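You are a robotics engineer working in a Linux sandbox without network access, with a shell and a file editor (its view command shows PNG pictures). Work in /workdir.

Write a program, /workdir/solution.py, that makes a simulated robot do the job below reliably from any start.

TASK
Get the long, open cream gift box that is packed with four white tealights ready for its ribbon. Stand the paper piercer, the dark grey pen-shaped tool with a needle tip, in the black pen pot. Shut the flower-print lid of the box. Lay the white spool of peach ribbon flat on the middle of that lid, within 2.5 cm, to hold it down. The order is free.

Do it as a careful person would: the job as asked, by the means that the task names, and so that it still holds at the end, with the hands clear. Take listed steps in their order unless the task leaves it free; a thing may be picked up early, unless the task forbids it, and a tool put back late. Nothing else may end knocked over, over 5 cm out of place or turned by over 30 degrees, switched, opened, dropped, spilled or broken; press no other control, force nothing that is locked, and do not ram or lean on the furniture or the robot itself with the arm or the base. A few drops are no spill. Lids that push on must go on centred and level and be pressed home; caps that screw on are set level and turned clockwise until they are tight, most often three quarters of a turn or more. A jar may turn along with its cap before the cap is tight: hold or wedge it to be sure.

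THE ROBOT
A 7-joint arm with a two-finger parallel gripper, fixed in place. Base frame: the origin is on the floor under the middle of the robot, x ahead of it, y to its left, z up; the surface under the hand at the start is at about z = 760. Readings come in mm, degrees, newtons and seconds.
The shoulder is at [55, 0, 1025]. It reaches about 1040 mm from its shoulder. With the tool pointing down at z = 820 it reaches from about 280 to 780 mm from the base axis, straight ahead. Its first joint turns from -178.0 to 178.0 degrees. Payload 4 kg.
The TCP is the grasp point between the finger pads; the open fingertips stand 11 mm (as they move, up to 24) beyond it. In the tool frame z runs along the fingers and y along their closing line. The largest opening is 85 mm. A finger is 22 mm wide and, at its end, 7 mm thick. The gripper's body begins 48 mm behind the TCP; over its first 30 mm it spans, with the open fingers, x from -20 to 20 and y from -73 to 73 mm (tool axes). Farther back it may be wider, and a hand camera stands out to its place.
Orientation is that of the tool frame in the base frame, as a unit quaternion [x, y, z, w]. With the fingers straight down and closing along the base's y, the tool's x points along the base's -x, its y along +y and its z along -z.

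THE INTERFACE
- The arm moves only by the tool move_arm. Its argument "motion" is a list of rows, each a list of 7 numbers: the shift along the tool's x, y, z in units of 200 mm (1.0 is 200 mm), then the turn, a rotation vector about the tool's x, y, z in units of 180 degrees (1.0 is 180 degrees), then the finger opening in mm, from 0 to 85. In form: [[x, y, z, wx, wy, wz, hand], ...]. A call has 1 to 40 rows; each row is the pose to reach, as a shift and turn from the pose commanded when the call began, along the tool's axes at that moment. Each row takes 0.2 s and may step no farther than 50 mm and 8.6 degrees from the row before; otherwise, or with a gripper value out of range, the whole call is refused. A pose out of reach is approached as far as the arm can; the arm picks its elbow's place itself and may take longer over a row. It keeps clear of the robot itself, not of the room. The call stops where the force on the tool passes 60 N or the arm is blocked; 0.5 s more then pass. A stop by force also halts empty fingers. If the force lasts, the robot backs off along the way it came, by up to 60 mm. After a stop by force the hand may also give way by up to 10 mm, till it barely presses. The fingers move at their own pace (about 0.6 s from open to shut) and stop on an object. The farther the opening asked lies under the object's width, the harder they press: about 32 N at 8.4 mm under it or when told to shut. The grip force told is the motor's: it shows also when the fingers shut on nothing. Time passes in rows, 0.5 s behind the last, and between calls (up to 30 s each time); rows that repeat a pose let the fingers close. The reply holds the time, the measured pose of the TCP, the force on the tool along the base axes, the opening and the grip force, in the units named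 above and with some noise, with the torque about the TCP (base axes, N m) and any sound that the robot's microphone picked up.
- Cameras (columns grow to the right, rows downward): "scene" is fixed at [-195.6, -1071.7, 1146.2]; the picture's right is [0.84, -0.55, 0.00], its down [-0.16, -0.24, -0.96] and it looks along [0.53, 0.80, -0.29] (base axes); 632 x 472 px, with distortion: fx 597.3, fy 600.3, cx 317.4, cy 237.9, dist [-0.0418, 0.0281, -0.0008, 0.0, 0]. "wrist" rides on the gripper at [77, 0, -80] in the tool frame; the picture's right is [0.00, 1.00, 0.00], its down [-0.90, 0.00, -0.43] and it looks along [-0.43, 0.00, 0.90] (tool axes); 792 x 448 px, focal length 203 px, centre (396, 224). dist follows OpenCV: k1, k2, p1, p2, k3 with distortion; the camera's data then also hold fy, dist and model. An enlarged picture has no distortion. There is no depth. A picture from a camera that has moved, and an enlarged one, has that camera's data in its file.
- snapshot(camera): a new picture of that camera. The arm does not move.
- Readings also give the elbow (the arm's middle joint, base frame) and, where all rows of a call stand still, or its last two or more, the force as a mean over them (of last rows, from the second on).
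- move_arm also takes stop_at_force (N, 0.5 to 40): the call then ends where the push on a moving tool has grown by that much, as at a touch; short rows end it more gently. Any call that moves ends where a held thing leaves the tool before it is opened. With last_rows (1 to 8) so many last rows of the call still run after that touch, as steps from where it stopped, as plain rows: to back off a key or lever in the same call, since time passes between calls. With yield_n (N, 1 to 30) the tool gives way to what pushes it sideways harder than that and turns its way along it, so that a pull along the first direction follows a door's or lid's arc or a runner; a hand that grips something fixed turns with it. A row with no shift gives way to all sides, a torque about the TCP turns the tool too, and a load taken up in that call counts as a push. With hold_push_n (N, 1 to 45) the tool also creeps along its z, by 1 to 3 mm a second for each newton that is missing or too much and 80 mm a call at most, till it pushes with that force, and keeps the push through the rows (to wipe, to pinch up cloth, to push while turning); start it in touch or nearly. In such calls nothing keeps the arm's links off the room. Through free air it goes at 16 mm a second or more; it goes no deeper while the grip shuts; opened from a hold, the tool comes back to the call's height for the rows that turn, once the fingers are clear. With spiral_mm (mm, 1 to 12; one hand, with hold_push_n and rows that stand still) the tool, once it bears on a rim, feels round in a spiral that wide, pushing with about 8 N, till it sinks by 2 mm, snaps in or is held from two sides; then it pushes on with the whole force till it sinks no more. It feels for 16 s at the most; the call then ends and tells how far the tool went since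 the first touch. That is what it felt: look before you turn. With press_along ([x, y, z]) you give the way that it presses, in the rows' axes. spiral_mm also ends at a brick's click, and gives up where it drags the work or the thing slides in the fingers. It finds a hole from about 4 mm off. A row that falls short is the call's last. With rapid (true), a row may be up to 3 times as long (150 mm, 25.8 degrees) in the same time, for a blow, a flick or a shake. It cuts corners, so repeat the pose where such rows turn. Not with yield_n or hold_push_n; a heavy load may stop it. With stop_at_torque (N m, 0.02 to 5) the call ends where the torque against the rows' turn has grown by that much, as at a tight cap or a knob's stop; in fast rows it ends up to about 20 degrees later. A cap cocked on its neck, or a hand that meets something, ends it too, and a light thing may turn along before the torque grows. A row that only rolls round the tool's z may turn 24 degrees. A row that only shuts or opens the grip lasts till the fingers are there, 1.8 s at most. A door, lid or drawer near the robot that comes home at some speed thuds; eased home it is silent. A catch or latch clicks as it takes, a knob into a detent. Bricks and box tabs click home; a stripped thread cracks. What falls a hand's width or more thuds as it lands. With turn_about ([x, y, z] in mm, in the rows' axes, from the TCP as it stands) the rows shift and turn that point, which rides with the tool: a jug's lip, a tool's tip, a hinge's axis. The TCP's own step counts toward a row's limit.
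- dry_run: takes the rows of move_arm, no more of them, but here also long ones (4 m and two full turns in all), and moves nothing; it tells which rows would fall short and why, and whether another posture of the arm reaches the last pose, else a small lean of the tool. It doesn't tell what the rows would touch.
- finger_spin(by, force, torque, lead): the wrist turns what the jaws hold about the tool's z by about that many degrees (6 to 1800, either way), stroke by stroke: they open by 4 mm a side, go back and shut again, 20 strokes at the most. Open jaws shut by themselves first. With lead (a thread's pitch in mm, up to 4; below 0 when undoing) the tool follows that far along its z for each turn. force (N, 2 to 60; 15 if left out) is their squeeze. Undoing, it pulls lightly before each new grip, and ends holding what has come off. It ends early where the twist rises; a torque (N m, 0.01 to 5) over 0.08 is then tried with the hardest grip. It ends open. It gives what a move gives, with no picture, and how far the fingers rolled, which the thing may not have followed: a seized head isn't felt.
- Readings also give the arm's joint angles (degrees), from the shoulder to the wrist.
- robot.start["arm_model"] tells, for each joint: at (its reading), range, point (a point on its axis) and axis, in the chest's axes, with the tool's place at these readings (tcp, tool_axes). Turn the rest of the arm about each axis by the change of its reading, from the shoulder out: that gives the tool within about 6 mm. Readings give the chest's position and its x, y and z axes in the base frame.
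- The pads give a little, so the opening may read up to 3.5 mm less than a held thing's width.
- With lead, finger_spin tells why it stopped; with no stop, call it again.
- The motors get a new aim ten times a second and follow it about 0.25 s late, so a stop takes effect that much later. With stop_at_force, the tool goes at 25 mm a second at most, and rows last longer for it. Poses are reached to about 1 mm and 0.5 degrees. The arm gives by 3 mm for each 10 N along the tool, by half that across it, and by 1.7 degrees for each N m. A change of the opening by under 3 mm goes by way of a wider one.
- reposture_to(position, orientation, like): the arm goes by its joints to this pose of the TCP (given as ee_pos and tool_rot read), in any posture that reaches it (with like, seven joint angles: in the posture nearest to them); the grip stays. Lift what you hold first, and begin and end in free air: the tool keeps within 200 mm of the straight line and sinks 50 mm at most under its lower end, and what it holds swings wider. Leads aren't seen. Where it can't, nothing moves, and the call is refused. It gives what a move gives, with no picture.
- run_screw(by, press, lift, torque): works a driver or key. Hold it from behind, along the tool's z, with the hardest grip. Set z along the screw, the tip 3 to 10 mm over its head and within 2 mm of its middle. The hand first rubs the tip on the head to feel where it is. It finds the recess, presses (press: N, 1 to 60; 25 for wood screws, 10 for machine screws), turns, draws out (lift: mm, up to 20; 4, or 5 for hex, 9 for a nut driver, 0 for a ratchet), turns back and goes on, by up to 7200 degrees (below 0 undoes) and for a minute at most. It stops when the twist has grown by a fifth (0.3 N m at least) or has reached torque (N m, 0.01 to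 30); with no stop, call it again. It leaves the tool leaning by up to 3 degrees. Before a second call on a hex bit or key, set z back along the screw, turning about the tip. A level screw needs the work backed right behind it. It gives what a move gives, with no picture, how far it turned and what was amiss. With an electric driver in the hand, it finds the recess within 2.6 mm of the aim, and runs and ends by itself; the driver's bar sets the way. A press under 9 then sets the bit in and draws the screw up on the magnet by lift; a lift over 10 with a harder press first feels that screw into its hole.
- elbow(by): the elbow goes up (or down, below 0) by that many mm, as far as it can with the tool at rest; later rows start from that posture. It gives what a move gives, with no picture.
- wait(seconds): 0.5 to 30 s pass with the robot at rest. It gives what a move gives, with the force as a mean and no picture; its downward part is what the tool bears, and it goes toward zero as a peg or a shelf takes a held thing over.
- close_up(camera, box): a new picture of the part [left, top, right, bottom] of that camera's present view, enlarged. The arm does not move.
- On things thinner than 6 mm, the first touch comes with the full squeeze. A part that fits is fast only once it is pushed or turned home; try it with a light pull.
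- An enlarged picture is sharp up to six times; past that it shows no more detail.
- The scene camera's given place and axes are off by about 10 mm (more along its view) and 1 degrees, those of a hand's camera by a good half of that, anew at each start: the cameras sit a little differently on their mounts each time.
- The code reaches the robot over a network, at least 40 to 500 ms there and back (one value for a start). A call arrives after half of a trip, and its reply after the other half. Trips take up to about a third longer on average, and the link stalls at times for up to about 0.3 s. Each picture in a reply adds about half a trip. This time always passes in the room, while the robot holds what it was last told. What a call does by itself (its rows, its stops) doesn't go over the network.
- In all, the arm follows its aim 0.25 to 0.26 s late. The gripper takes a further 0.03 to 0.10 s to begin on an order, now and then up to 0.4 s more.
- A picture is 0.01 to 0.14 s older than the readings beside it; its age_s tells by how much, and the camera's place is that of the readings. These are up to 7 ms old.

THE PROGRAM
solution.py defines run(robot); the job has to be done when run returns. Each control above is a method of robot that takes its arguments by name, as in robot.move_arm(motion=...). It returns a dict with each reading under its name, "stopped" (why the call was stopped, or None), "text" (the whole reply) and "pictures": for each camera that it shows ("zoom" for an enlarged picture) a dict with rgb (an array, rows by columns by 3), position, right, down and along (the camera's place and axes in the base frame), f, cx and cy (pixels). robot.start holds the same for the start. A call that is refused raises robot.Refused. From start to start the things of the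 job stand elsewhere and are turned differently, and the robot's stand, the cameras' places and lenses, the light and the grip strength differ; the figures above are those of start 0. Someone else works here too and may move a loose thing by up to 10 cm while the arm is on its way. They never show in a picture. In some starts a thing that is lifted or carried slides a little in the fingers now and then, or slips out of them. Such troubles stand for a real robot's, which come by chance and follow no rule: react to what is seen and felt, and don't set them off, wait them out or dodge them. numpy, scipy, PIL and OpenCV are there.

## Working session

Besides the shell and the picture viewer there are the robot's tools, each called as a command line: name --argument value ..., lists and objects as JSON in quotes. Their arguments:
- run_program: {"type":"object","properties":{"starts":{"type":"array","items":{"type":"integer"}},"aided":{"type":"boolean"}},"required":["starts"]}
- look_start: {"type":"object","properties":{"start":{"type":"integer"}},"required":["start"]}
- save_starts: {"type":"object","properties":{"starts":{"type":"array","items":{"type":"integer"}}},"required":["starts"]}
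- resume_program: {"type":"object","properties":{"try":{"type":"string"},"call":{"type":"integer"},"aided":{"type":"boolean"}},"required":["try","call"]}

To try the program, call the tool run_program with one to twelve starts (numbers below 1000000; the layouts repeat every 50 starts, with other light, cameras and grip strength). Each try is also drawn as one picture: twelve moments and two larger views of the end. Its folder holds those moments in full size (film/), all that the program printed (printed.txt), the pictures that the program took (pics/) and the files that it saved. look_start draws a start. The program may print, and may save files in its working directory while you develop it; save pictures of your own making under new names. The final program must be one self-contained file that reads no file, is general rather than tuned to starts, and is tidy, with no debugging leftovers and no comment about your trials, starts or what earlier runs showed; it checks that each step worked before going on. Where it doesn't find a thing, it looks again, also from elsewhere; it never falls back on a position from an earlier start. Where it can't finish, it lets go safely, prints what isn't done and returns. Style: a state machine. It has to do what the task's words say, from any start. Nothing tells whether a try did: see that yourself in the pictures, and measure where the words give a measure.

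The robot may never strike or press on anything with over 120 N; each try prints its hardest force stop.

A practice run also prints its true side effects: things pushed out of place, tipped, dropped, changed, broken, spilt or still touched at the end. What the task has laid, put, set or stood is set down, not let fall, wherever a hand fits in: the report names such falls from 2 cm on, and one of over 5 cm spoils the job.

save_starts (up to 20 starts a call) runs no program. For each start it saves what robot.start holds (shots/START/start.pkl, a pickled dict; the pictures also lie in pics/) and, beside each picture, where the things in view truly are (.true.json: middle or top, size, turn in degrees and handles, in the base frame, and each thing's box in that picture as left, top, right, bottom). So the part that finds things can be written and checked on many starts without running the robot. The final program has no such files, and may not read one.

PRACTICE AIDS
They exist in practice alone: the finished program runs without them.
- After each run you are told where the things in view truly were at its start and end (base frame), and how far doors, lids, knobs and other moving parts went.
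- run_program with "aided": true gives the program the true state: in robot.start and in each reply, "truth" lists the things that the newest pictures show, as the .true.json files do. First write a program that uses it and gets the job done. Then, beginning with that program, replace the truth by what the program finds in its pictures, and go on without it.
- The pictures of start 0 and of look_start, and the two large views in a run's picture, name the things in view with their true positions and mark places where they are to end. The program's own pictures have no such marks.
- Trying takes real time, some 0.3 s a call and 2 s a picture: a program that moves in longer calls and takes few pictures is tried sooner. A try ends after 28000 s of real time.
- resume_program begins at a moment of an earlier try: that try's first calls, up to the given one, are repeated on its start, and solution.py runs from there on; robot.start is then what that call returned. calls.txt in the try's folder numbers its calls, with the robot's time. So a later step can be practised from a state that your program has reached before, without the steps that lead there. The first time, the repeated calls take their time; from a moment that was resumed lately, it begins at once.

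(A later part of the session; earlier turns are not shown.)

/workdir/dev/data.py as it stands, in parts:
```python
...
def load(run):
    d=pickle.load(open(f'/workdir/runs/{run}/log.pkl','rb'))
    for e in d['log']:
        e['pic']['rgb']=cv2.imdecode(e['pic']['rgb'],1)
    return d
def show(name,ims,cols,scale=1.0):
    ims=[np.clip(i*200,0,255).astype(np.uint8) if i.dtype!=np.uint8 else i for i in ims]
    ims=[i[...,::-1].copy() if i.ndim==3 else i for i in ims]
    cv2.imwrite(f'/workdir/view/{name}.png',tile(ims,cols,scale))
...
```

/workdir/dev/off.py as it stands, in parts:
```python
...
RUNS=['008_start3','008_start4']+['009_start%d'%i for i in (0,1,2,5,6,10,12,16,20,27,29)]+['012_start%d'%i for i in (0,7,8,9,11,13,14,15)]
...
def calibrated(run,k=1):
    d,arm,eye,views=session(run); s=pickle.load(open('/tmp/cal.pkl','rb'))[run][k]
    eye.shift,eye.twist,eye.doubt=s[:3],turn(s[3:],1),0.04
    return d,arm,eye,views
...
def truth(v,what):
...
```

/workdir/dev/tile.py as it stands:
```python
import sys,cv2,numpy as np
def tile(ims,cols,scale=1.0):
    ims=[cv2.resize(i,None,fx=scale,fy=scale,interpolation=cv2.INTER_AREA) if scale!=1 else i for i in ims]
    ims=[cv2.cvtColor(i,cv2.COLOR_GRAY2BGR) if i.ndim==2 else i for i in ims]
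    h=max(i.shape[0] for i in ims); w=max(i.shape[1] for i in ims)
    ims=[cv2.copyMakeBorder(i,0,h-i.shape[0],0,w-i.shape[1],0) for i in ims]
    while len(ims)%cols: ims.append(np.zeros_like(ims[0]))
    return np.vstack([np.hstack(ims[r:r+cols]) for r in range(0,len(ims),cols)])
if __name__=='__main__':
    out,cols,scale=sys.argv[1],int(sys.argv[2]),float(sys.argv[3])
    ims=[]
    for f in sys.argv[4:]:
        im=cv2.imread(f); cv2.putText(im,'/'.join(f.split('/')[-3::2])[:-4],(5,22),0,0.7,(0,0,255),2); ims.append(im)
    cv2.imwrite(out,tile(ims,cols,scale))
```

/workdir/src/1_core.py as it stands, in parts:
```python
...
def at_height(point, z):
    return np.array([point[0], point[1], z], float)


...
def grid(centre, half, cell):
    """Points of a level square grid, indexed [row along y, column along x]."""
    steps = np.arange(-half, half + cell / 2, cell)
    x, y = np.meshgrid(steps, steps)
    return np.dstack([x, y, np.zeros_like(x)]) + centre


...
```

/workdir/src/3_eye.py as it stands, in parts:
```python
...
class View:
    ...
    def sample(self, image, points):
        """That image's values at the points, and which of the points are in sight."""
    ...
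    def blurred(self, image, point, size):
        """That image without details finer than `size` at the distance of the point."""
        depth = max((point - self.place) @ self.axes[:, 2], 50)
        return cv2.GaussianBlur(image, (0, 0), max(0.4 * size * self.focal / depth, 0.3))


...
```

```bash
cd /workdir; cat dev/aided1.py; echo ------; cat dev/exp6.py
```

```text
def pens_field(pens,pot):
    return np.stack([pens_slice(pens,pot,z) for z in range(260)],-1)
def pens_slice(pens,pot,z):
    g=grid(at_height(pot,TABLE+z),90,1).transpose(1,0,2)
    d=np.full(g.shape[:2],60.,np.float32)
    for t in pens:
        c=np.array(t['centre']); a=level(t['yaw'])*np.cos(np.radians(t['tilt']))+UP*np.sin(np.radians(t['tilt']))
        if (at_height(c-pot,0)@a)<0: a=a*[-1,-1,1]
        r=min(t['size'][1:])/2+.3; q=g-c; s=np.clip(q@a,-t['size'][0]/2,t['size'][0]/2-r*.6); d=np.minimum(d,norm(q-s[...,None]*a)-r)
    return np.minimum(d,np.hypot(apart(g,pot)-38.5,np.maximum(g[...,2]-TABLE-96,0))-2).astype(np.float32)

def job(robot):
    arm=Arm(robot); eye=Eye(robot,arm); T=robot.truth
    def tag(t): robot.tag=t; robot.say('--',t)
    C=lambda n: np.array(T[n]['centre'])
    def peek(P,half=70): return eye.picture(P+half*np.array([level(a) for a in range(0,360,30)]))
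    arm.unwind(); tag('survey')
    lid=T['flowered gift box lid']; h0=arm.outward(np.array(lid['pivot']))
    for d in (25,-10,-45): eye.overview(h0+d)
    arm.pot=at_height(T['pen pot'].get('centre',T['pen pot'].get('top')),TABLE)
    lid=T['flowered gift box lid']; back=np.cross(lid['axis'],UP); back/=norm(back); mid=np.array(lid['pivot'])-back*20
    tag('calib')
    out=arm.outward(mid)
    for turned,side in((70,-100),(-70,100)): eye.look(mid+back*40,UP*250+level(out+side)*70-level(out)*40,150,turned)
    tag('box'); eye.look_around(mid,115)
    lid=T['flowered gift box lid']; back=np.cross(lid['axis'],UP); back/=norm(back); piv=np.array(lid['pivot']); mid=piv-back*20
    R=attitude(bearing(back),0)
    def at(ang,off):
        a=np.radians(ang); return fingertip_pose(piv+(-back*np.cos(a)+UP*np.sin(a))*30+(back*np.sin(a)+UP*np.cos(a))*off,R,0,-11)
    arm.opening=0; arm.travel(at(110,14)+UP*40,R); tag('boxhover'); peek(mid,100); arm.touch(at(110,14),step=5)
    arm.follow([(at(a,1),R) for a in np.arange(110,4,-5)],stop_at_force=5); arm.touch(arm.position-UP*8,step=1.5); arm.move(arm.position+UP*50)
    arm.opening=OPEN; tag('shut'); eye.look_around(mid,115)
    # pot
    tag('pot'); pot=arm.pot; out=arm.outward(pot)
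    eye.look(pot+UP*115,UP*230-level(out)*20,75)
    for side in (110,145,180,215,250):
        eye.look(pot+UP*115,UP*200+level(out+side)*150,90)
    pot=arm.pot=at_height(C('pen pot'),TABLE); D=pens_field(T['pens'],pot)
    best=None; H=hand_points(15); H=H[H[:,2]>-85]
    for tilt in (60,50):
        d=np.array([np.cos(np.radians(tilt)),0,np.sin(np.radians(tilt))]); up=np.array([d[2],0,-d[0]]); hold=16
        G=np.array([-11,0,finger_reach(10)])+up*4.5; N=G+d*(133-hold); s=np.arange(0,133,4.); body=N-np.outer(s,d); rad=np.r_[np.zeros(len(H)),np.interp(s,[0,20,21,45],[.5,.5,3,5])]
        pts=np.vstack([H,body])-N
        spots=np.array([(x,y,4+z) for x in range(-12,13,2) for y in range(-12,13,2) for z in (0,5,10) if x*x+y*y<=144])
        for hd,lean in product(range(0,360,10),(-5,0,5,10,15)):
            R=attitude(hd,tilt-90+lean); p=pot+[0,0,9]-R@N
            st=max(arm.strain(p,R),arm.strain(p+UP*150,R))
            if not np.isfinite(st): continue
            o=np.round(pts@R.T).astype(int); ok=(abs(o[:,:2])<=77).all(1)&(o[:,2]<245)
            idx=(o[ok]@[181*260,260,1])[None]+((spots+[90,90,0])@[181*260,260,1])[:,None]
            cl=(D.ravel()[idx]-rad[ok]).min(1); sc=np.minimum(cl,5)-0.15*(spots[:,2]-4)-0.3*st; k=sc.argmax()
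            if best is None or sc[k]>best[0]: best=(sc[k],cl[k],tilt,hd,lean,spots[k],R,N,st)
    print('plan',round(float(best[1]),1),best[2:5],best[5]); robot.say('plan',best[:6],best[8]); _,_,tilt,hd,lean,spot,RI,N,_=best
    # piercer
    for attempt in range(10):
        tag('piercer'); eye.look_around(C('paper piercer'),95,190) if attempt<2 else eye.look(C('paper piercer'),UP*200,95)
        c=C('paper piercer'); n=level(T['paper piercer']['yaw']+180)
        R=attitude(bearing(n),tilt); g=c-n*(66.5-16); p=fingertip_pose(g-UP*5,R,24,-11)
        if attempt and np.isfinite(arm.strain(p,R)) and arm.pot_gap(p,R)>20:
            arm.opening=24; arm.travel(p+UP*40,R,TRAVEL_HEIGHT-60); tag('hover2'); peek(c,80); arm.move(p+UP*8,R); arm.touch(p-UP*5,R); w=arm.fingers(0); tag('held0'); peek(c,70)
            arm.load=np.array([(*N,8),(*(N/2),10)])
            pI=pot+spot-RI@N; hov=pI+UP*(185-spot[2])
            hov2=arm.within_reach(hov,RI); robot.say('hover pulled',hov2-hov)
            p0=arm.position; poses=[(p0+UP*10,R),(p0+UP*20,R)]
            for a in np.arange(6,91,6):
                Q=attitude(bearing(n),tilt-a); poses.append((p0+UP*(20+(R@N-Q@N)[2]),Q))
            robot.say('low turn strain',max(arm.strain(*q) for q in poses),min(arm.pot_gap(*q) for q in poses))
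            ok=arm.follow(poses); tag('held1'); eye.picture(arm.position+np.array([N,N*0,N+[0,60,0],N-[0,60,0]])@arm.axes.T)
            ok=ok and arm.width>7 and arm.follow(arm.route(hov2,RI,0,25))
            tag('held2'); eye.picture(arm.position+np.array([N,N*0,N+[0,60,0],N-[0,60,0]])@arm.axes.T); robot.say('expected',np.round(arm.measured[0]+arm.measured[1]@(N-66.5*np.array([np.cos(np.radians(tilt)),0,np.sin(np.radians(tilt))])),1))
            if not ok or arm.width<7: print('lost in carry',arm.width,arm.position.round()); arm.opening=OPEN; arm.load=np.zeros((0,4)); arm.unwind(); eye.overview(arm.outward(pot)); continue
            tag('potcheck'); peek(pot+UP*80,70)
            if apart(C('pen pot'),pot)>3: print('POT MOVED')
            arm.move(pI+UP*125,RI,10); arm.move(pI+UP*45,RI,6,stop_at_force=3); tag('half'); peek(pot+UP*90,60)
            t=arm.touch(pI,RI,2); tag('in'); peek(pot+UP*90,60); print('touched',t,'needle height',(arm.measured[0]+arm.measured[1]@N)[2]-764)
            arm.fingers(15); arm.move(arm.position+UP*90,step=8); arm.load=np.zeros((0,4)); arm.opening=OPEN
            tag('stood'); eye.look(pot+UP*115,UP*200-level(arm.outward(pot))*40,75); print('piercer',T['paper piercer']['centre'],T['paper piercer']['tilt'],'pens moved',)
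            break
        g=c-n*8
        opts=[(arm.strain(fingertip_pose(g-UP*5,attitude(bearing(n*s),t),24),attitude(bearing(n*s),t))+(t/25)**2,s,t) for s in(1,-1) for t in range(-30,31,5)]
        _,s,t=min(opts); R=attitude(bearing(n*s),t); e=-np.clip(t,-9,9); p=fingertip_pose(g-UP*5,R,24,e)
        arm.opening=24; arm.travel(p+UP*50,R); tag('hover1'); peek(c,80); arm.move(p+UP*10,R); arm.touch(p-UP*5,R); arm.fingers(0); rel=arm.position-g
        # staging
        cand=[]
        for x,y,hd2 in product(range(-200,700,30),range(-800,300,30),range(0,360,15)):
            S=np.array([x,y,765.]); q=(S-mid)@turn(UP,bearing(back)-11)
            if not(-200<q[0]<-150 and abs(q[1])<300) or apart(S,pot)<170: continue
            R2=attitude(hd2,tilt); p2=fingertip_pose(S-level(hd2)*42-UP*5,R2,24,-11); R1=turn(UP,hd2-bearing(n))@R
            if ((S-level(hd2)*170-mid)@turn(UP,bearing(back)-11))[0]>-80: continue
            c_=arm.strain(p2,R2)+arm.strain(S+UP*25,R1)+apart(S,g)/300+apart(S,pot)/400
            if np.isfinite(c_) and min(arm.pot_gap(p2,R2),arm.pot_gap(S+UP*25,R1))>50: cand.append((c_,x,y,hd2))
        c_,x,y,hd2=min(cand); S=np.array([x,y,765.]); W=turn(UP,hd2-bearing(n)); robot.say('stage',c_,x,y,hd2)
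        arm.move(arm.position+UP*40); tag('carry1'); peek(g+UP*40)
        if arm.width>7 and arm.follow(arm.route(S+W@rel+UP*45,W@R,0,25)):
            peek(S+UP*45)
            if arm.width>7: arm.move(S+W@rel+UP*8); arm.touch(S+W@rel-UP*5)
            else: print('slipped in shift (late)')
        else: print('slipped in shift',arm.width)
        arm.fingers(24); arm.move(arm.position+UP*60); arm.opening=OPEN; peek(arm.position-UP*100,200)
    # spool
    for attempt in range(3):
        c=C('peach ribbon spool'); arm.travel(at_height(arm.shoulder+level(arm.outward(c))*550,1000),attitude(arm.outward(c),15)); peek(c,200)
        tag('spool'); eye.look_around(C('peach ribbon spool')+UP*6,105)
        c=C('peach ribbon spool'); foot=at_height(c,T['peach ribbon spool']['foot_top_z'][0]+2)
        obst=[(C('bead pot'),32)] if 'bead pot' in T else []
        obst+=[(mid+np.cross(back,UP)*k,24) for k in range(-60,61,20)]
        opts=[]
        for hd,t in product(range(0,360,10),range(0,41,5)):
            R=attitude(hd,t); p=fingertip_pose(foot,R,85,-min(t*.5,7))+UP*np.sin(np.radians(t))*(11-min(t*.5,7)); f=level(hd); sd=np.cross(UP,f)
            gap=min(apart(foot+f*a+sd*b,o)-r for a in(-40,-15,10) for b in(-50,50) for o,r in obst)
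            opts.append((arm.strain(p,R)+arm.strain(p+UP*40,R)+(t/25)**2+max(15-gap,0),hd,t,p))
        _,hd,t,p=min(opts,key=lambda o:o[0]); R=attitude(hd,t); f=level(hd); robot.say('spool grip',hd,t)
        arm.travel(p-f*32-R[:,2]*50,R); tag('spoolhover'); peek(c); arm.move(p-f*32-R[:,2]*18,R)
        if arm.touch(p-f*32,R): print('spool descent touched',arm.position[2]-p[2]); arm.move(arm.position+UP*1.5); p=at_height(p,arm.position[2])
        arm.move(p,R,4,stop_at_force=6); w=arm.fingers(72); arm.move(arm.position+(level(bearing(c-mid-back*100))*14 if c[2]<768 else 0)+UP*.5,step=4); arm.move(arm.position+UP*45); tag('spoolheld'); peek(c+UP*45); print('spool width',w,arm.width)
        if arm.width>76:
            goal=at_height(p+mid-c,p[2]+785-foot[2]+2)
            ok=arm.follow(arm.route(goal+UP*22,R,0,25)); tag('spoolover'); peek(mid,110)
            if ok and arm.width>76:
                print('touch',arm.touch(goal-UP*8,R),arm.position[2]-goal[2]); arm.fingers(OPEN); arm.move(arm.position-f*25+UP*25,step=4); arm.move(arm.position+UP*60)
                tag('laid'); eye.look_around(mid+UP*13,115); print('spool off',np.round(C('peach ribbon spool')-mid,1),T['peach ribbon spool']['tilt']); break
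        print('spool lost',arm.width); arm.fingers(OPEN); arm.move(arm.position+UP*60); peek(arm.position-UP*100,200)
------

def job(robot):
    arm=Arm(robot); eye=Eye(robot,arm); T=robot.truth
    def tag(t): robot.tag=t; robot.say('--',t)
    C=lambda n: np.array(T[n]['centre'])
    def peek(P,half=70): return eye.picture(P+half*np.array([level(a) for a in range(0,360,30)]))
    arm.unwind(); tag('survey')
    lid=T['flowered gift box lid']; h0=arm.outward(np.array(lid['pivot']))
    for d in (-30,0): eye.overview(h0+d)
    arm.pot=pot=at_height(T['pen pot'].get('centre',T['pen pot'].get('top')),TABLE)
    lid=T['flowered gift box lid']; back=np.cross(lid['axis'],UP); back/=norm(back); piv=np.array(lid['pivot']); mid=piv-back*20
    R=attitude(bearing(back),0)
    def at(ang,off):
        a=np.radians(ang); return fingertip_pose(piv+(-back*np.cos(a)+UP*np.sin(a))*30+(back*np.sin(a)+UP*np.cos(a))*off,R,0,-11)
    arm.opening=0; arm.travel(at(110,14)+UP*40,R); arm.touch(at(110,14),step=5)
    arm.follow([(at(a,1),R) for a in np.arange(110,4,-5)],stop_at_force=5); arm.touch(arm.position-UP*8,step=1.5); arm.move(arm.position+UP*50)
    arm.opening=OPEN; tag('spool'); eye.look(C('peach ribbon spool')+UP*6,UP*210-level(arm.outward(C('peach ribbon spool')))*60,125)
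    c=C('peach ribbon spool'); pc0=C('paper piercer'); W=turn(UP,bearing(back)-11); q=(c-pc0)@W-[-12,-32,0]
    out=level(bearing(back)-11+(0 if abs(q[0])-139>abs(q[1])-216 else 90))
    def force(label):
        r=robot.wait(seconds=1.5); arm.reading=r; print(label,r['force'],r['width'],end=' | ')
    foot=at_height(c,761); opts=[]
    def pose(hd,t,centre):
        R=attitude(hd,t); e=min(t*.5,7); return fingertip_pose(centre,R,85,-e)+UP*np.sin(np.radians(t))*(11-e),R
    for d0,s,flip,t in product((-10,0,10),(1,-1),(0,180),range(0,46,5)):
        hd=bearing(out)+flip+d0; he=bearing(out)+flip+s*62; f=level(hd); sd=np.cross(UP,f)
        gap=min(apart(foot+f*a+sd*b,C('bead pot'))-36 for a in(-40,-15,10) for b in(-50,50))
        gap2=min(apart(foot+out*14*k+level(hd+(he-hd)*k+90)*b,C('bead pot'))-36 for k in(.3,.6,1) for b in(-52,52))
        opts.append((arm.strain(*pose(hd,t,foot))+arm.strain(*pose(he,t,foot+out*14))+arm.strain(*pose(he,t,foot+out*14+UP*30))+(t/25)**2+max(15-gap,0)+max(15-gap2,0),hd,he,t))
    cost,hd,he,t=min(opts); p,R=pose(hd,t,foot); f=level(hd); print('grip',round(cost,1),round(hd-bearing(out)),round(he-bearing(out)),t,end=' ')
    arm.travel(p-f*26+UP*8-R[:,2]*45,R); tag('spoolhover'); peek(c); arm.move(p-f*26+UP*8-R[:,2]*12,R)
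    if arm.touch(p-f*26+UP*8,R): print('descent touched',round(arm.position[2]-p[2],1),end=' ')
    arm.move(p+UP*8,R,4,stop_at_force=8)
    print('down',arm.touch(p-UP*3,R,3,1.5),round(arm.position[2]-p[2],1),end=' '); arm.move(at_height(p,arm.position[2]+1)); force('open')
    arm.fingers(72); dz=UP*(arm.position[2]-p[2]); tag('gripped'); peek(c,120)
    poses=[pose(hd+(he-hd)*k,t,foot+dz+out*14*max(0,k*2-1)) for k in np.linspace(0,1,17)[1:]]
    print(arm.follow(poses,stop_at_force=20),end=' '); force('twisted'); tag('twisted'); peek(c,120); print(T['peach ribbon spool']['tilt'],end=' ')
    print()
    side=np.cross(UP,out); far=abs(q[0])-139>abs(q[1])-216
    def state(label):
        r=robot.wait(seconds=1); arm.reading=r; tag('draw'); eye.picture(np.array([pc0,arm.position,c,arm.position+UP*40,pc0+[50,50,0],pc0-[50,50,0]])); robot.snapshot(camera='scene')
        print(label,r['force'],(C('paper piercer')-pc0).astype(int).tolist(),end=' | ')
    state('start'); p0=arm.position
    if far:
        arm.move(p0+out*10+UP*5,pose(he,t,foot)[1],step=5); state('o10'); arm.move(p0+out*20+UP*35,pose(hd,t,foot)[1],step=5); state('up')
        p0=arm.position
        for k in (40,80,120,150,180,210,240): arm.move(p0-side*k,step=10); state(k)
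    else:
        for k in (10,20,40,70,100,130,160,190,220,250): arm.move(p0+out*k+UP*(3+k*.1),step=10); state(k)
```

View /workdir/start0/pics/000_scene.png

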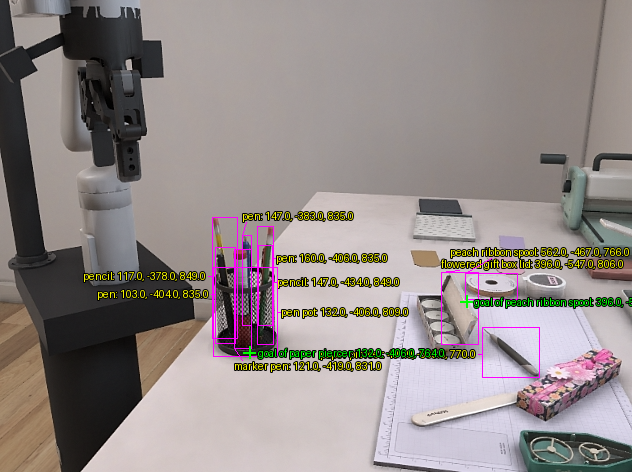

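```bash
cd /workdir; cat dev/data.py; ls /tmp/*.py /tmp/*.pkl; cat /tmp/coarse.py; ls runs/009_start0 runs/009_start0/pics | head -80; ls shots view
```

```text
import pickle,sys,cv2,numpy as np
sys.path.insert(0,'/workdir/dev')
from tile import tile
def load(run):
    d=pickle.load(open(f'/workdir/runs/{run}/log.pkl','rb'))
    for e in d['log']:
        e['pic']['rgb']=cv2.imdecode(e['pic']['rgb'],1)
    return d
def show(name,ims,cols,scale=1.0):
    ims=[np.clip(i*200,0,255).astype(np.uint8) if i.dtype!=np.uint8 else i for i in ims]
    ims=[i[...,::-1].copy() if i.ndim==3 else i for i in ims]
    cv2.imwrite(f'/workdir/view/{name}.png',tile(ims,cols,scale))
if __name__=='__main__':
    d=load(sys.argv[1]); tags=sys.argv[4:]
    ims=[]
    for e in d['log']:
        if not tags or e['tag'] in tags or str(e['n']) in tags:
            im=e['pic']['rgb'].copy(); cv2.putText(im,f"{e['n']} {e['tag']}",(5,25),0,0.9,(255,0,0),2); ims.append(im)
    show('a',ims,int(sys.argv[2]),float(sys.argv[3]))
/tmp/ba.py
/tmp/ba2.py
/tmp/cal.pkl
/tmp/cal.py
/tmp/carve.py
/tmp/carve2.py
/tmp/coarse.py
/tmp/coarse2.py
/tmp/fine.py
/tmp/fine0.pkl
/tmp/fine1.pkl
/tmp/fineshow.py
/tmp/g.py
/tmp/ims0.pkl
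/tmp/ims1.pkl
/tmp/lay.py
/tmp/mean.pkl
/tmp/opt.py
/tmp/plan.py
/tmp/pv.py
import sys; sys.path.insert(0,'/workdir/dev')
from off import *
import time
for run in RUNS[int(sys.argv[1])::2]:
    d,arm,eye,views=session(run); vs=views('survey')[:3]; o=[]; t=time.time()
    for look,what in((OPEN_BOX,'box'),(PIERCER,'piercer'),(SPOOL,'spool'),(POT_FOOT,'pot')):
        S=search(look,vs,np.array([450,-400,763.]),600,2.5,4); T=truth(vs[-1],what)
        hit=[i for i,s in enumerate(S) if apart(s.foot,T.foot)<25]
        false=[s for i,s in enumerate(S) if i not in hit]
        o.append(f"{what} {hit} {S[hit[0]].likeness:.2f} e{apart(S[hit[0]].foot,T.foot):.0f} /{false[0].likeness:.2f}" if hit else f'{what} MISS {S[0].likeness:.2f}')
    print(run,' | '.join(o),round(time.time()-t,1),flush=True)
runs/009_start0:
calls.txt
film
film.png
log.pkl
pics
printed.txt
solution.py
trace.txt

runs/009_start0/pics:
000_scene.json
000_scene.png
000_wrist.json
000_wrist.png
004_zoom.json
004_zoom.png
006_zoom.json
006_zoom.png
009_zoom.json
009_zoom.png
011_zoom.json
011_zoom.png
014_zoom.json
014_zoom.png
017_zoom.json
017_zoom.png
020_zoom.json
020_zoom.png
022_zoom.json
022_zoom.png
024_zoom.json
024_zoom.png
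033_zoom.json
033_zoom.png
035_zoom.json
035_zoom.png
037_zoom.json
037_zoom.png
040_zoom.json
040_zoom.png
042_zoom.json
042_zoom.png
045_zoom.json
045_zoom.png
047_zoom.json
047_zoom.png
050_zoom.json
050_zoom.png
052_zoom.json
052_zoom.png
055_zoom.json
055_zoom.png
057_zoom.json
057_zoom.png
059_zoom.json
059_zoom.png
062_zoom.json
062_zoom.png
068_zoom.json
068_zoom.png
071_zoom.json
071_zoom.png
077_zoom.json
077_zoom.png
080_zoom.json
080_zoom.png
082_zoom.json
082_zoom.png
084_zoom.json
084_zoom.png
088_zoom.json
088_zoom.png
092_zoom.json
092_zoom.png
094_zoom.json
094_zoom.png
097_zoom.json
097_zoom.png
099_zoom.json
shots:
0
1
10
11
12
13
14
15
16
17
18
19
2
20
21
22
23
24
25
26
27
28
29
3
4
5
6
7
8
9

view:
a.png
b.png
m_scene_0.png
m_scene_18.png
m_scene_27.png
m_scene_9.png
m_wrist_0.png
m_wrist_16.png
m_wrist_24.png
m_wrist_8.png
```

```bash
cd /workdir; cat > /tmp/mos.py <<'E'
import sys; sys.path.insert(0,'/workdir/dev')
from off import *
ims=[]
for run in sys.argv[1:]:
    d,arm,eye,views=calibrated(run); vs=views('survey')[:3]
    pts=grid(np.array([400,-350,762.]),550,2.0)
    acc=np.zeros(pts.shape[:2]+(3,),np.float32); w=np.zeros(pts.shape[:2],np.float32)
    for v in vs:
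        c,s=v.sample(v.blurred(v.colour,pts[275,275],2.0),pts)
        ww=s*ndimage.distance_transform_edt(s)**2
        acc+=c*ww[...,None]; w+=ww
    im=acc/np.maximum(w,1e-6)[...,None]
    ims.append(np.ascontiguousarray(im[::-1]))
show('a',ims,3)
E
OMP_NUM_THREADS=1 python /tmp/mos.py 009_start0 009_start1 009_start2 009_start5 012_start9 012_start13
```

```text
(no output)
```

View /workdir/view/a.png

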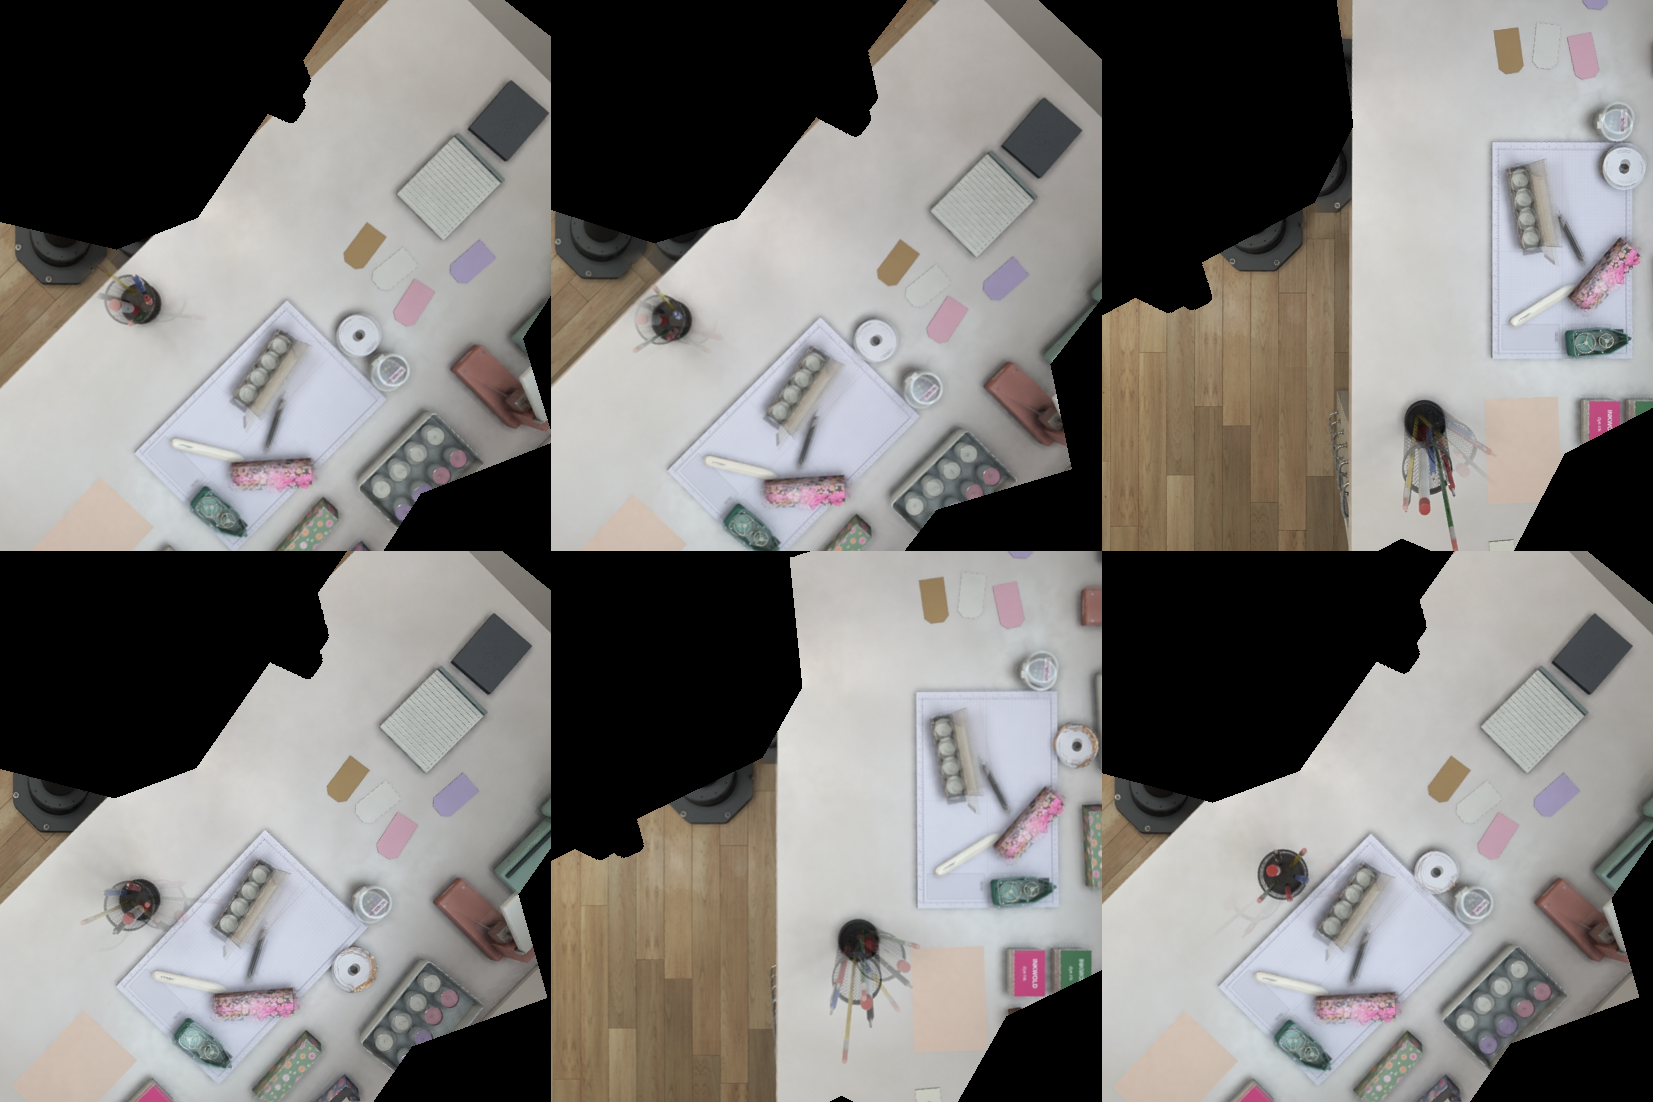

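```bash
cd /workdir; cat > /tmp/sp.py <<'E'
import sys; sys.path.insert(0,'/workdir/dev')
from off import *
ims=[]
for run in RUNS:
    d,arm,eye,views=calibrated(run); vs=views('spool')[:3]
    if not vs: continue
    T=truth(vs[0],'spool')
    pts=grid(at_height(T.foot,763),120,0.8)
    c,s=vs[0].sample(vs[0].colour,pts)
    im=np.ascontiguousarray((c*s[...,None])[::-1]); im=np.clip(im*200,0,255).astype(np.uint8); cv2.putText(im,run[4:]+' %.0f'%T.foot[2],(5,15),0,0.5,(255,0,0),1); ims.append(im)
show('a',ims,6)
E
OMP_NUM_THREADS=1 python /tmp/sp.py; cat /tmp/lay.py; python - <<'E'
import pickle,numpy as np
for s in range(30):
    d=pickle.load(open(f'/workdir/shots/{s}/start.pkl','rb')); print(s,d['ee_pos'],end='; ')
E
```

```text
import json,glob,numpy as np
for s in range(30):
    T={}
    for f in glob.glob(f'shots/{s}/**/*.true.json',recursive=True):
        d=json.load(open(f)); d=d if isinstance(d,list) else d.get('things',d)
        for t in d:
            if 'centre' in t or t['name'] not in T: T[t['name']]=t
    lid=T['flowered gift box lid']; sp=np.array(T['peach ribbon spool']['centre']); pc=np.array(T['paper piercer']['centre']); yaw=T['paper piercer']['yaw']
    base=0 if yaw>-85 else -45; a=np.radians(base); R=np.array([[np.cos(a),-np.sin(a)],[np.sin(a),np.cos(a)]])
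    pad=pc[:2]+R@[-12,-32]; q=(sp[:2]-pad)@R; e=np.abs(q)-[139.5,216.5]; d=np.linalg.norm(np.maximum(e,0))+min(e.max(),0)
    bead=pad+R@[93,255]
    print(s,base,'spool',sp,'rel',q.round(),'outside by',round(d-41.5,1) if d>0 else f'on pad {d:.0f}','r',round(np.hypot(sp[0]-55,sp[1])),'bead gap',round(np.linalg.norm(bead-sp[:2])-71.5),'tilt',T['peach ribbon spool'].get('tilt'),'piercer z',pc[2])
0 [-36.7, -458.4, 1039.0]; 1 [442.1, -125.9, 1089.6]; 2 [447.6, 121.3, 1013.7]; 3 [436.1, 145.2, 1040.2]; 4 [-49.1, -429.5, 1070.4]; 5 [280.7, -364.2, 1027.8]; 6 [-34.0, -430.1, 1017.4]; 7 [167.6, -395.5, 1079.6]; 8 [405.4, -327.1, 1092.7]; 9 [490.7, -233.6, 1016.2]; 10 [177.8, -380.4, 1088.2]; 11 [-47.3, -373.1, 1051.6]; 12 [346.4, -302.3, 1071.3]; 13 [315.7, -334.2, 1093.9]; 14 [465.4, -280.4, 1051.9]; 15 [57.0, -372.0, 1073.0]; 16 [19.0, -474.7, 1001.5]; 17 [501.5, -209.7, 1038.7]; 18 [458.3, 40.2, 1088.1]; 19 [459.9, 3.6, 1070.6]; 20 [325.9, -324.4, 989.7]; 21 [316.3, -324.5, 1004.9]; 22 [503.3, -98.9, 1040.1]; 23 [318.2, -341.6, 1018.8]; 24 [359.0, -287.3, 1011.3]; 25 [219.6, -403.9, 1017.7]; 26 [-17.0, -459.4, 1033.1]; 27 [494.3, -31.9, 1049.1]; 28 [492.7, -231.2, 1051.6]; 29 [453.7, -221.8, 1055.3]; 
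```

View /workdir/view/a.png

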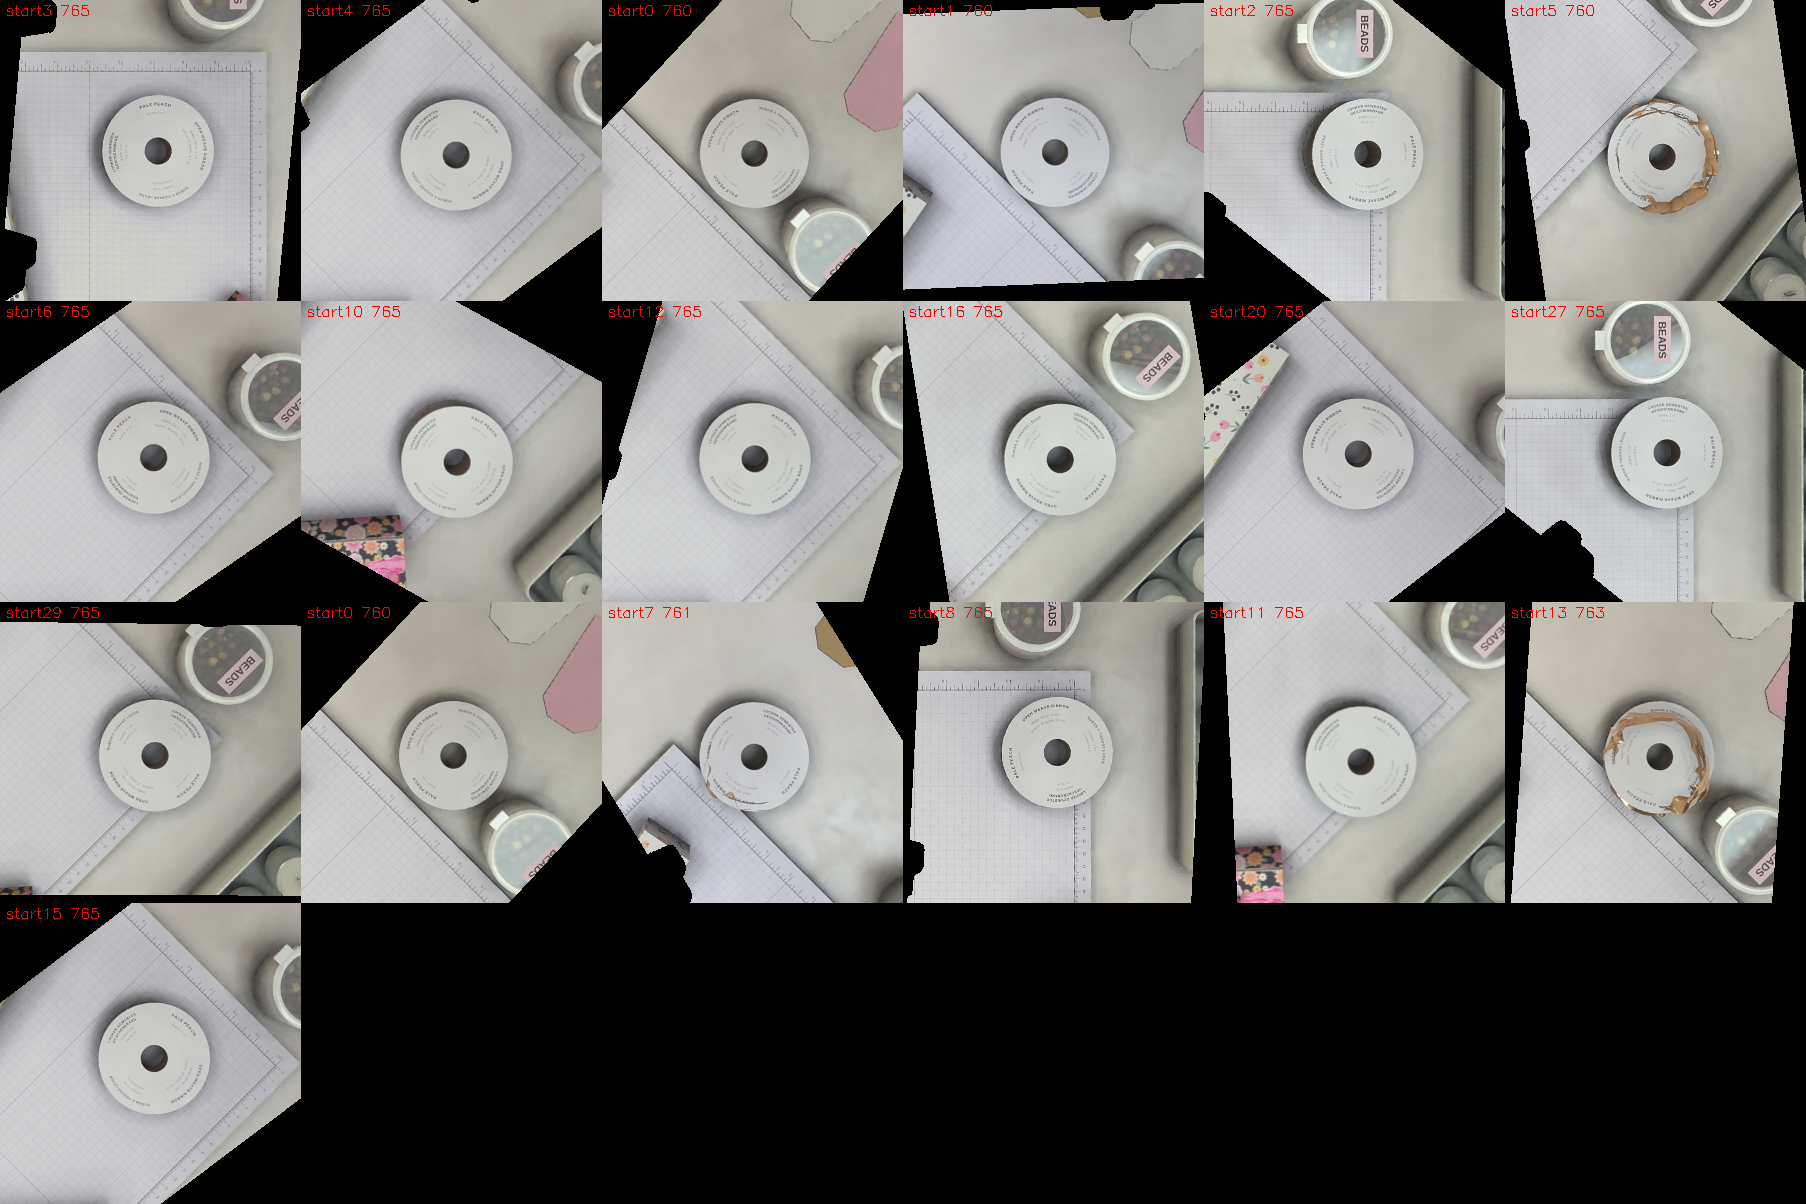

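```bash
cd /workdir; python /tmp/lay.py; cat > /tmp/pad.py <<'E'
import sys; sys.path.insert(0,'/workdir/dev')
from off import *
ims=[]
for run in RUNS[::2]+['012_start7']:
    d,arm,eye,views=calibrated(run); vs=views('survey')[:3]
    B=truth(vs[-1],'box')
    pts=grid(at_height(B.foot,764),400,3.0)
    acc=np.zeros(pts.shape[:2]+(3,),np.float32); w=np.zeros(pts.shape[:2],np.float32)
    for v in vs:
        c,s=v.sample(v.blurred(v.colour,B.foot,3.0),pts)
        ww=s*ndimage.distance_transform_edt(s)**2
        acc+=c*ww[...,None]; w+=ww
    im=acc/np.maximum(w,1e-6)[...,None]
    blue=(im[...,2]-im[...,1])/np.maximum(im.mean(2),0.1)
    ims.append(np.ascontiguousarray(im[::-1])); ims.append(np.ascontiguousarray(np.dstack([blue[::-1]*5+0.4]*3)))
show('a',ims,6)
E
OMP_NUM_THREADS=1 python /tmp/pad.py
```

```text
0 -45 spool [ 562. -467.  766.] rel [  7. 265.] outside by 6.6 r 689 bead gap 15 tilt 0 piercer z 770.0
1 -45 spool [ 496. -478.  766.] rel [-31. 260.] outside by 2.4 r 650 bead gap 53 tilt 0 piercer z 770.0
2 0 spool [ 884. -129.  771.] rel [114. 169.] outside by on pad -26 r 839 bead gap 17 tilt 0 piercer z 770.0
3 0 spool [770. -60. 771.] rel [ 50. 138.] outside by on pad -78 r 718 bead gap 53 tilt 0 piercer z 770.0
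4 -45 spool [ 467. -551.  771.] rel [ 49. 139.] outside by on pad -78 r 688 bead gap 53 tilt 0 piercer z 770.0
5 -45 spool [ 551. -630.  766.] rel [171. 140.] outside by -9.9 r 802 bead gap 67 tilt 0 piercer z 772.0
6 -45 spool [ 453. -579.  771.] rel [ 59. 159.] outside by on pad -58 r 703 bead gap 31 tilt 0 piercer z 770.0
7 -45 spool [ 450. -441.  767.] rel [-90. 254.] outside by -4.0 r 592 bead gap 111 tilt 0 piercer z 771.0
8 0 spool [780. -46. 771.] rel [110. 152.] outside by on pad -30 r 726 bead gap 33 tilt 0 piercer z 770.0
9 0 spool [ 892. -187.  766.] rel [174. 110.] outside by -7.0 r 858 bead gap 95 tilt 0 piercer z 771.0
10 -45 spool [ 477. -697.  771.] rel [110.  93.] outside by on pad -30 r 815 bead gap 92 tilt 0 piercer z 770.0
11 -45 spool [ 495. -673.  771.] rel [105. 123.] outside by on pad -34 r 804 bead gap 62 tilt 0 piercer z 770.0
12 -45 spool [ 467. -622.  771.] rel [ 49. 139.] outside by on pad -78 r 746 bead gap 53 tilt 0 piercer z 770.0
13 -45 spool [ 515. -438.  767.] rel [  4. 253.] outside by -5.4 r 635 bead gap 18 tilt 0 piercer z 772.0
14 -45 spool [ 502. -658.  771.] rel [ 49. 137.] outside by on pad -79 r 795 bead gap 54 tilt 0 piercer z 770.0
15 -45 spool [ 502. -587.  771.] rel [ 49. 137.] outside by on pad -79 r 738 bead gap 54 tilt 0 piercer z 770.0
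16 -45 spool [ 557. -612.  771.] rel [106. 159.] outside by on pad -33 r 792 bead gap 26 tilt 0 piercer z 770.0
17 -45 spool [ 431. -658.  771.] rel [ 49. 137.] outside by on pad -79 r 758 bead gap 54 tilt 0 piercer z 770.0
18 0 spool [720. -60. 771.] rel [ 50. 138.] outside by on pad -78 r 668 bead gap 53 tilt 0 piercer z 770.0
19 0 spool [720. -60. 771.] rel [ 50. 138.] outside by on pad -78 r 668 bead gap 53 tilt 0 piercer z 770.0
20 -45 spool [ 487. -551.  771.] rel [ 13. 152.] outside by on pad -64 r 700 bead gap 59 tilt 0 piercer z 770.0
21 0 spool [ 824. -114.  771.] rel [104. 134.] outside by on pad -36 r 777 bead gap 50 tilt 0 piercer z 770.0
22 0 spool [ 828. -175.  771.] rel [108. 123.] outside by on pad -32 r 793 bead gap 61 tilt 0 piercer z 770.0
23 0 spool [554.  61. 766.] rel [-116.  259.] outside by 1.0 r 503 bead gap 138 tilt 0 piercer z 770.0
24 0 spool [ 720. -160.  771.] rel [ 50. 138.] outside by on pad -78 r 684 bead gap 53 tilt 0 piercer z 770.0
25 -45 spool [ 502. -658.  771.] rel [ 49. 137.] outside by on pad -79 r 795 bead gap 54 tilt 0 piercer z 770.0
26 -45 spool [ 502. -587.  771.] rel [ 49. 137.] outside by on pad -79 r 738 bead gap 54 tilt 0 piercer z 770.0
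27 0 spool [ 832. -124.  771.] rel [112. 174.] outside by on pad -28 r 787 bead gap 12 tilt 0 piercer z 770.0
28 0 spool [ 781. -196.  771.] rel [111. 102.] outside by on pad -28 r 752 bead gap 83 tilt 0 piercer z 770.0
29 -45 spool [ 530. -569.  771.] rel [107. 171.] outside by on pad -33 r 741 bead gap 14 tilt 0 piercer z 770.0
```

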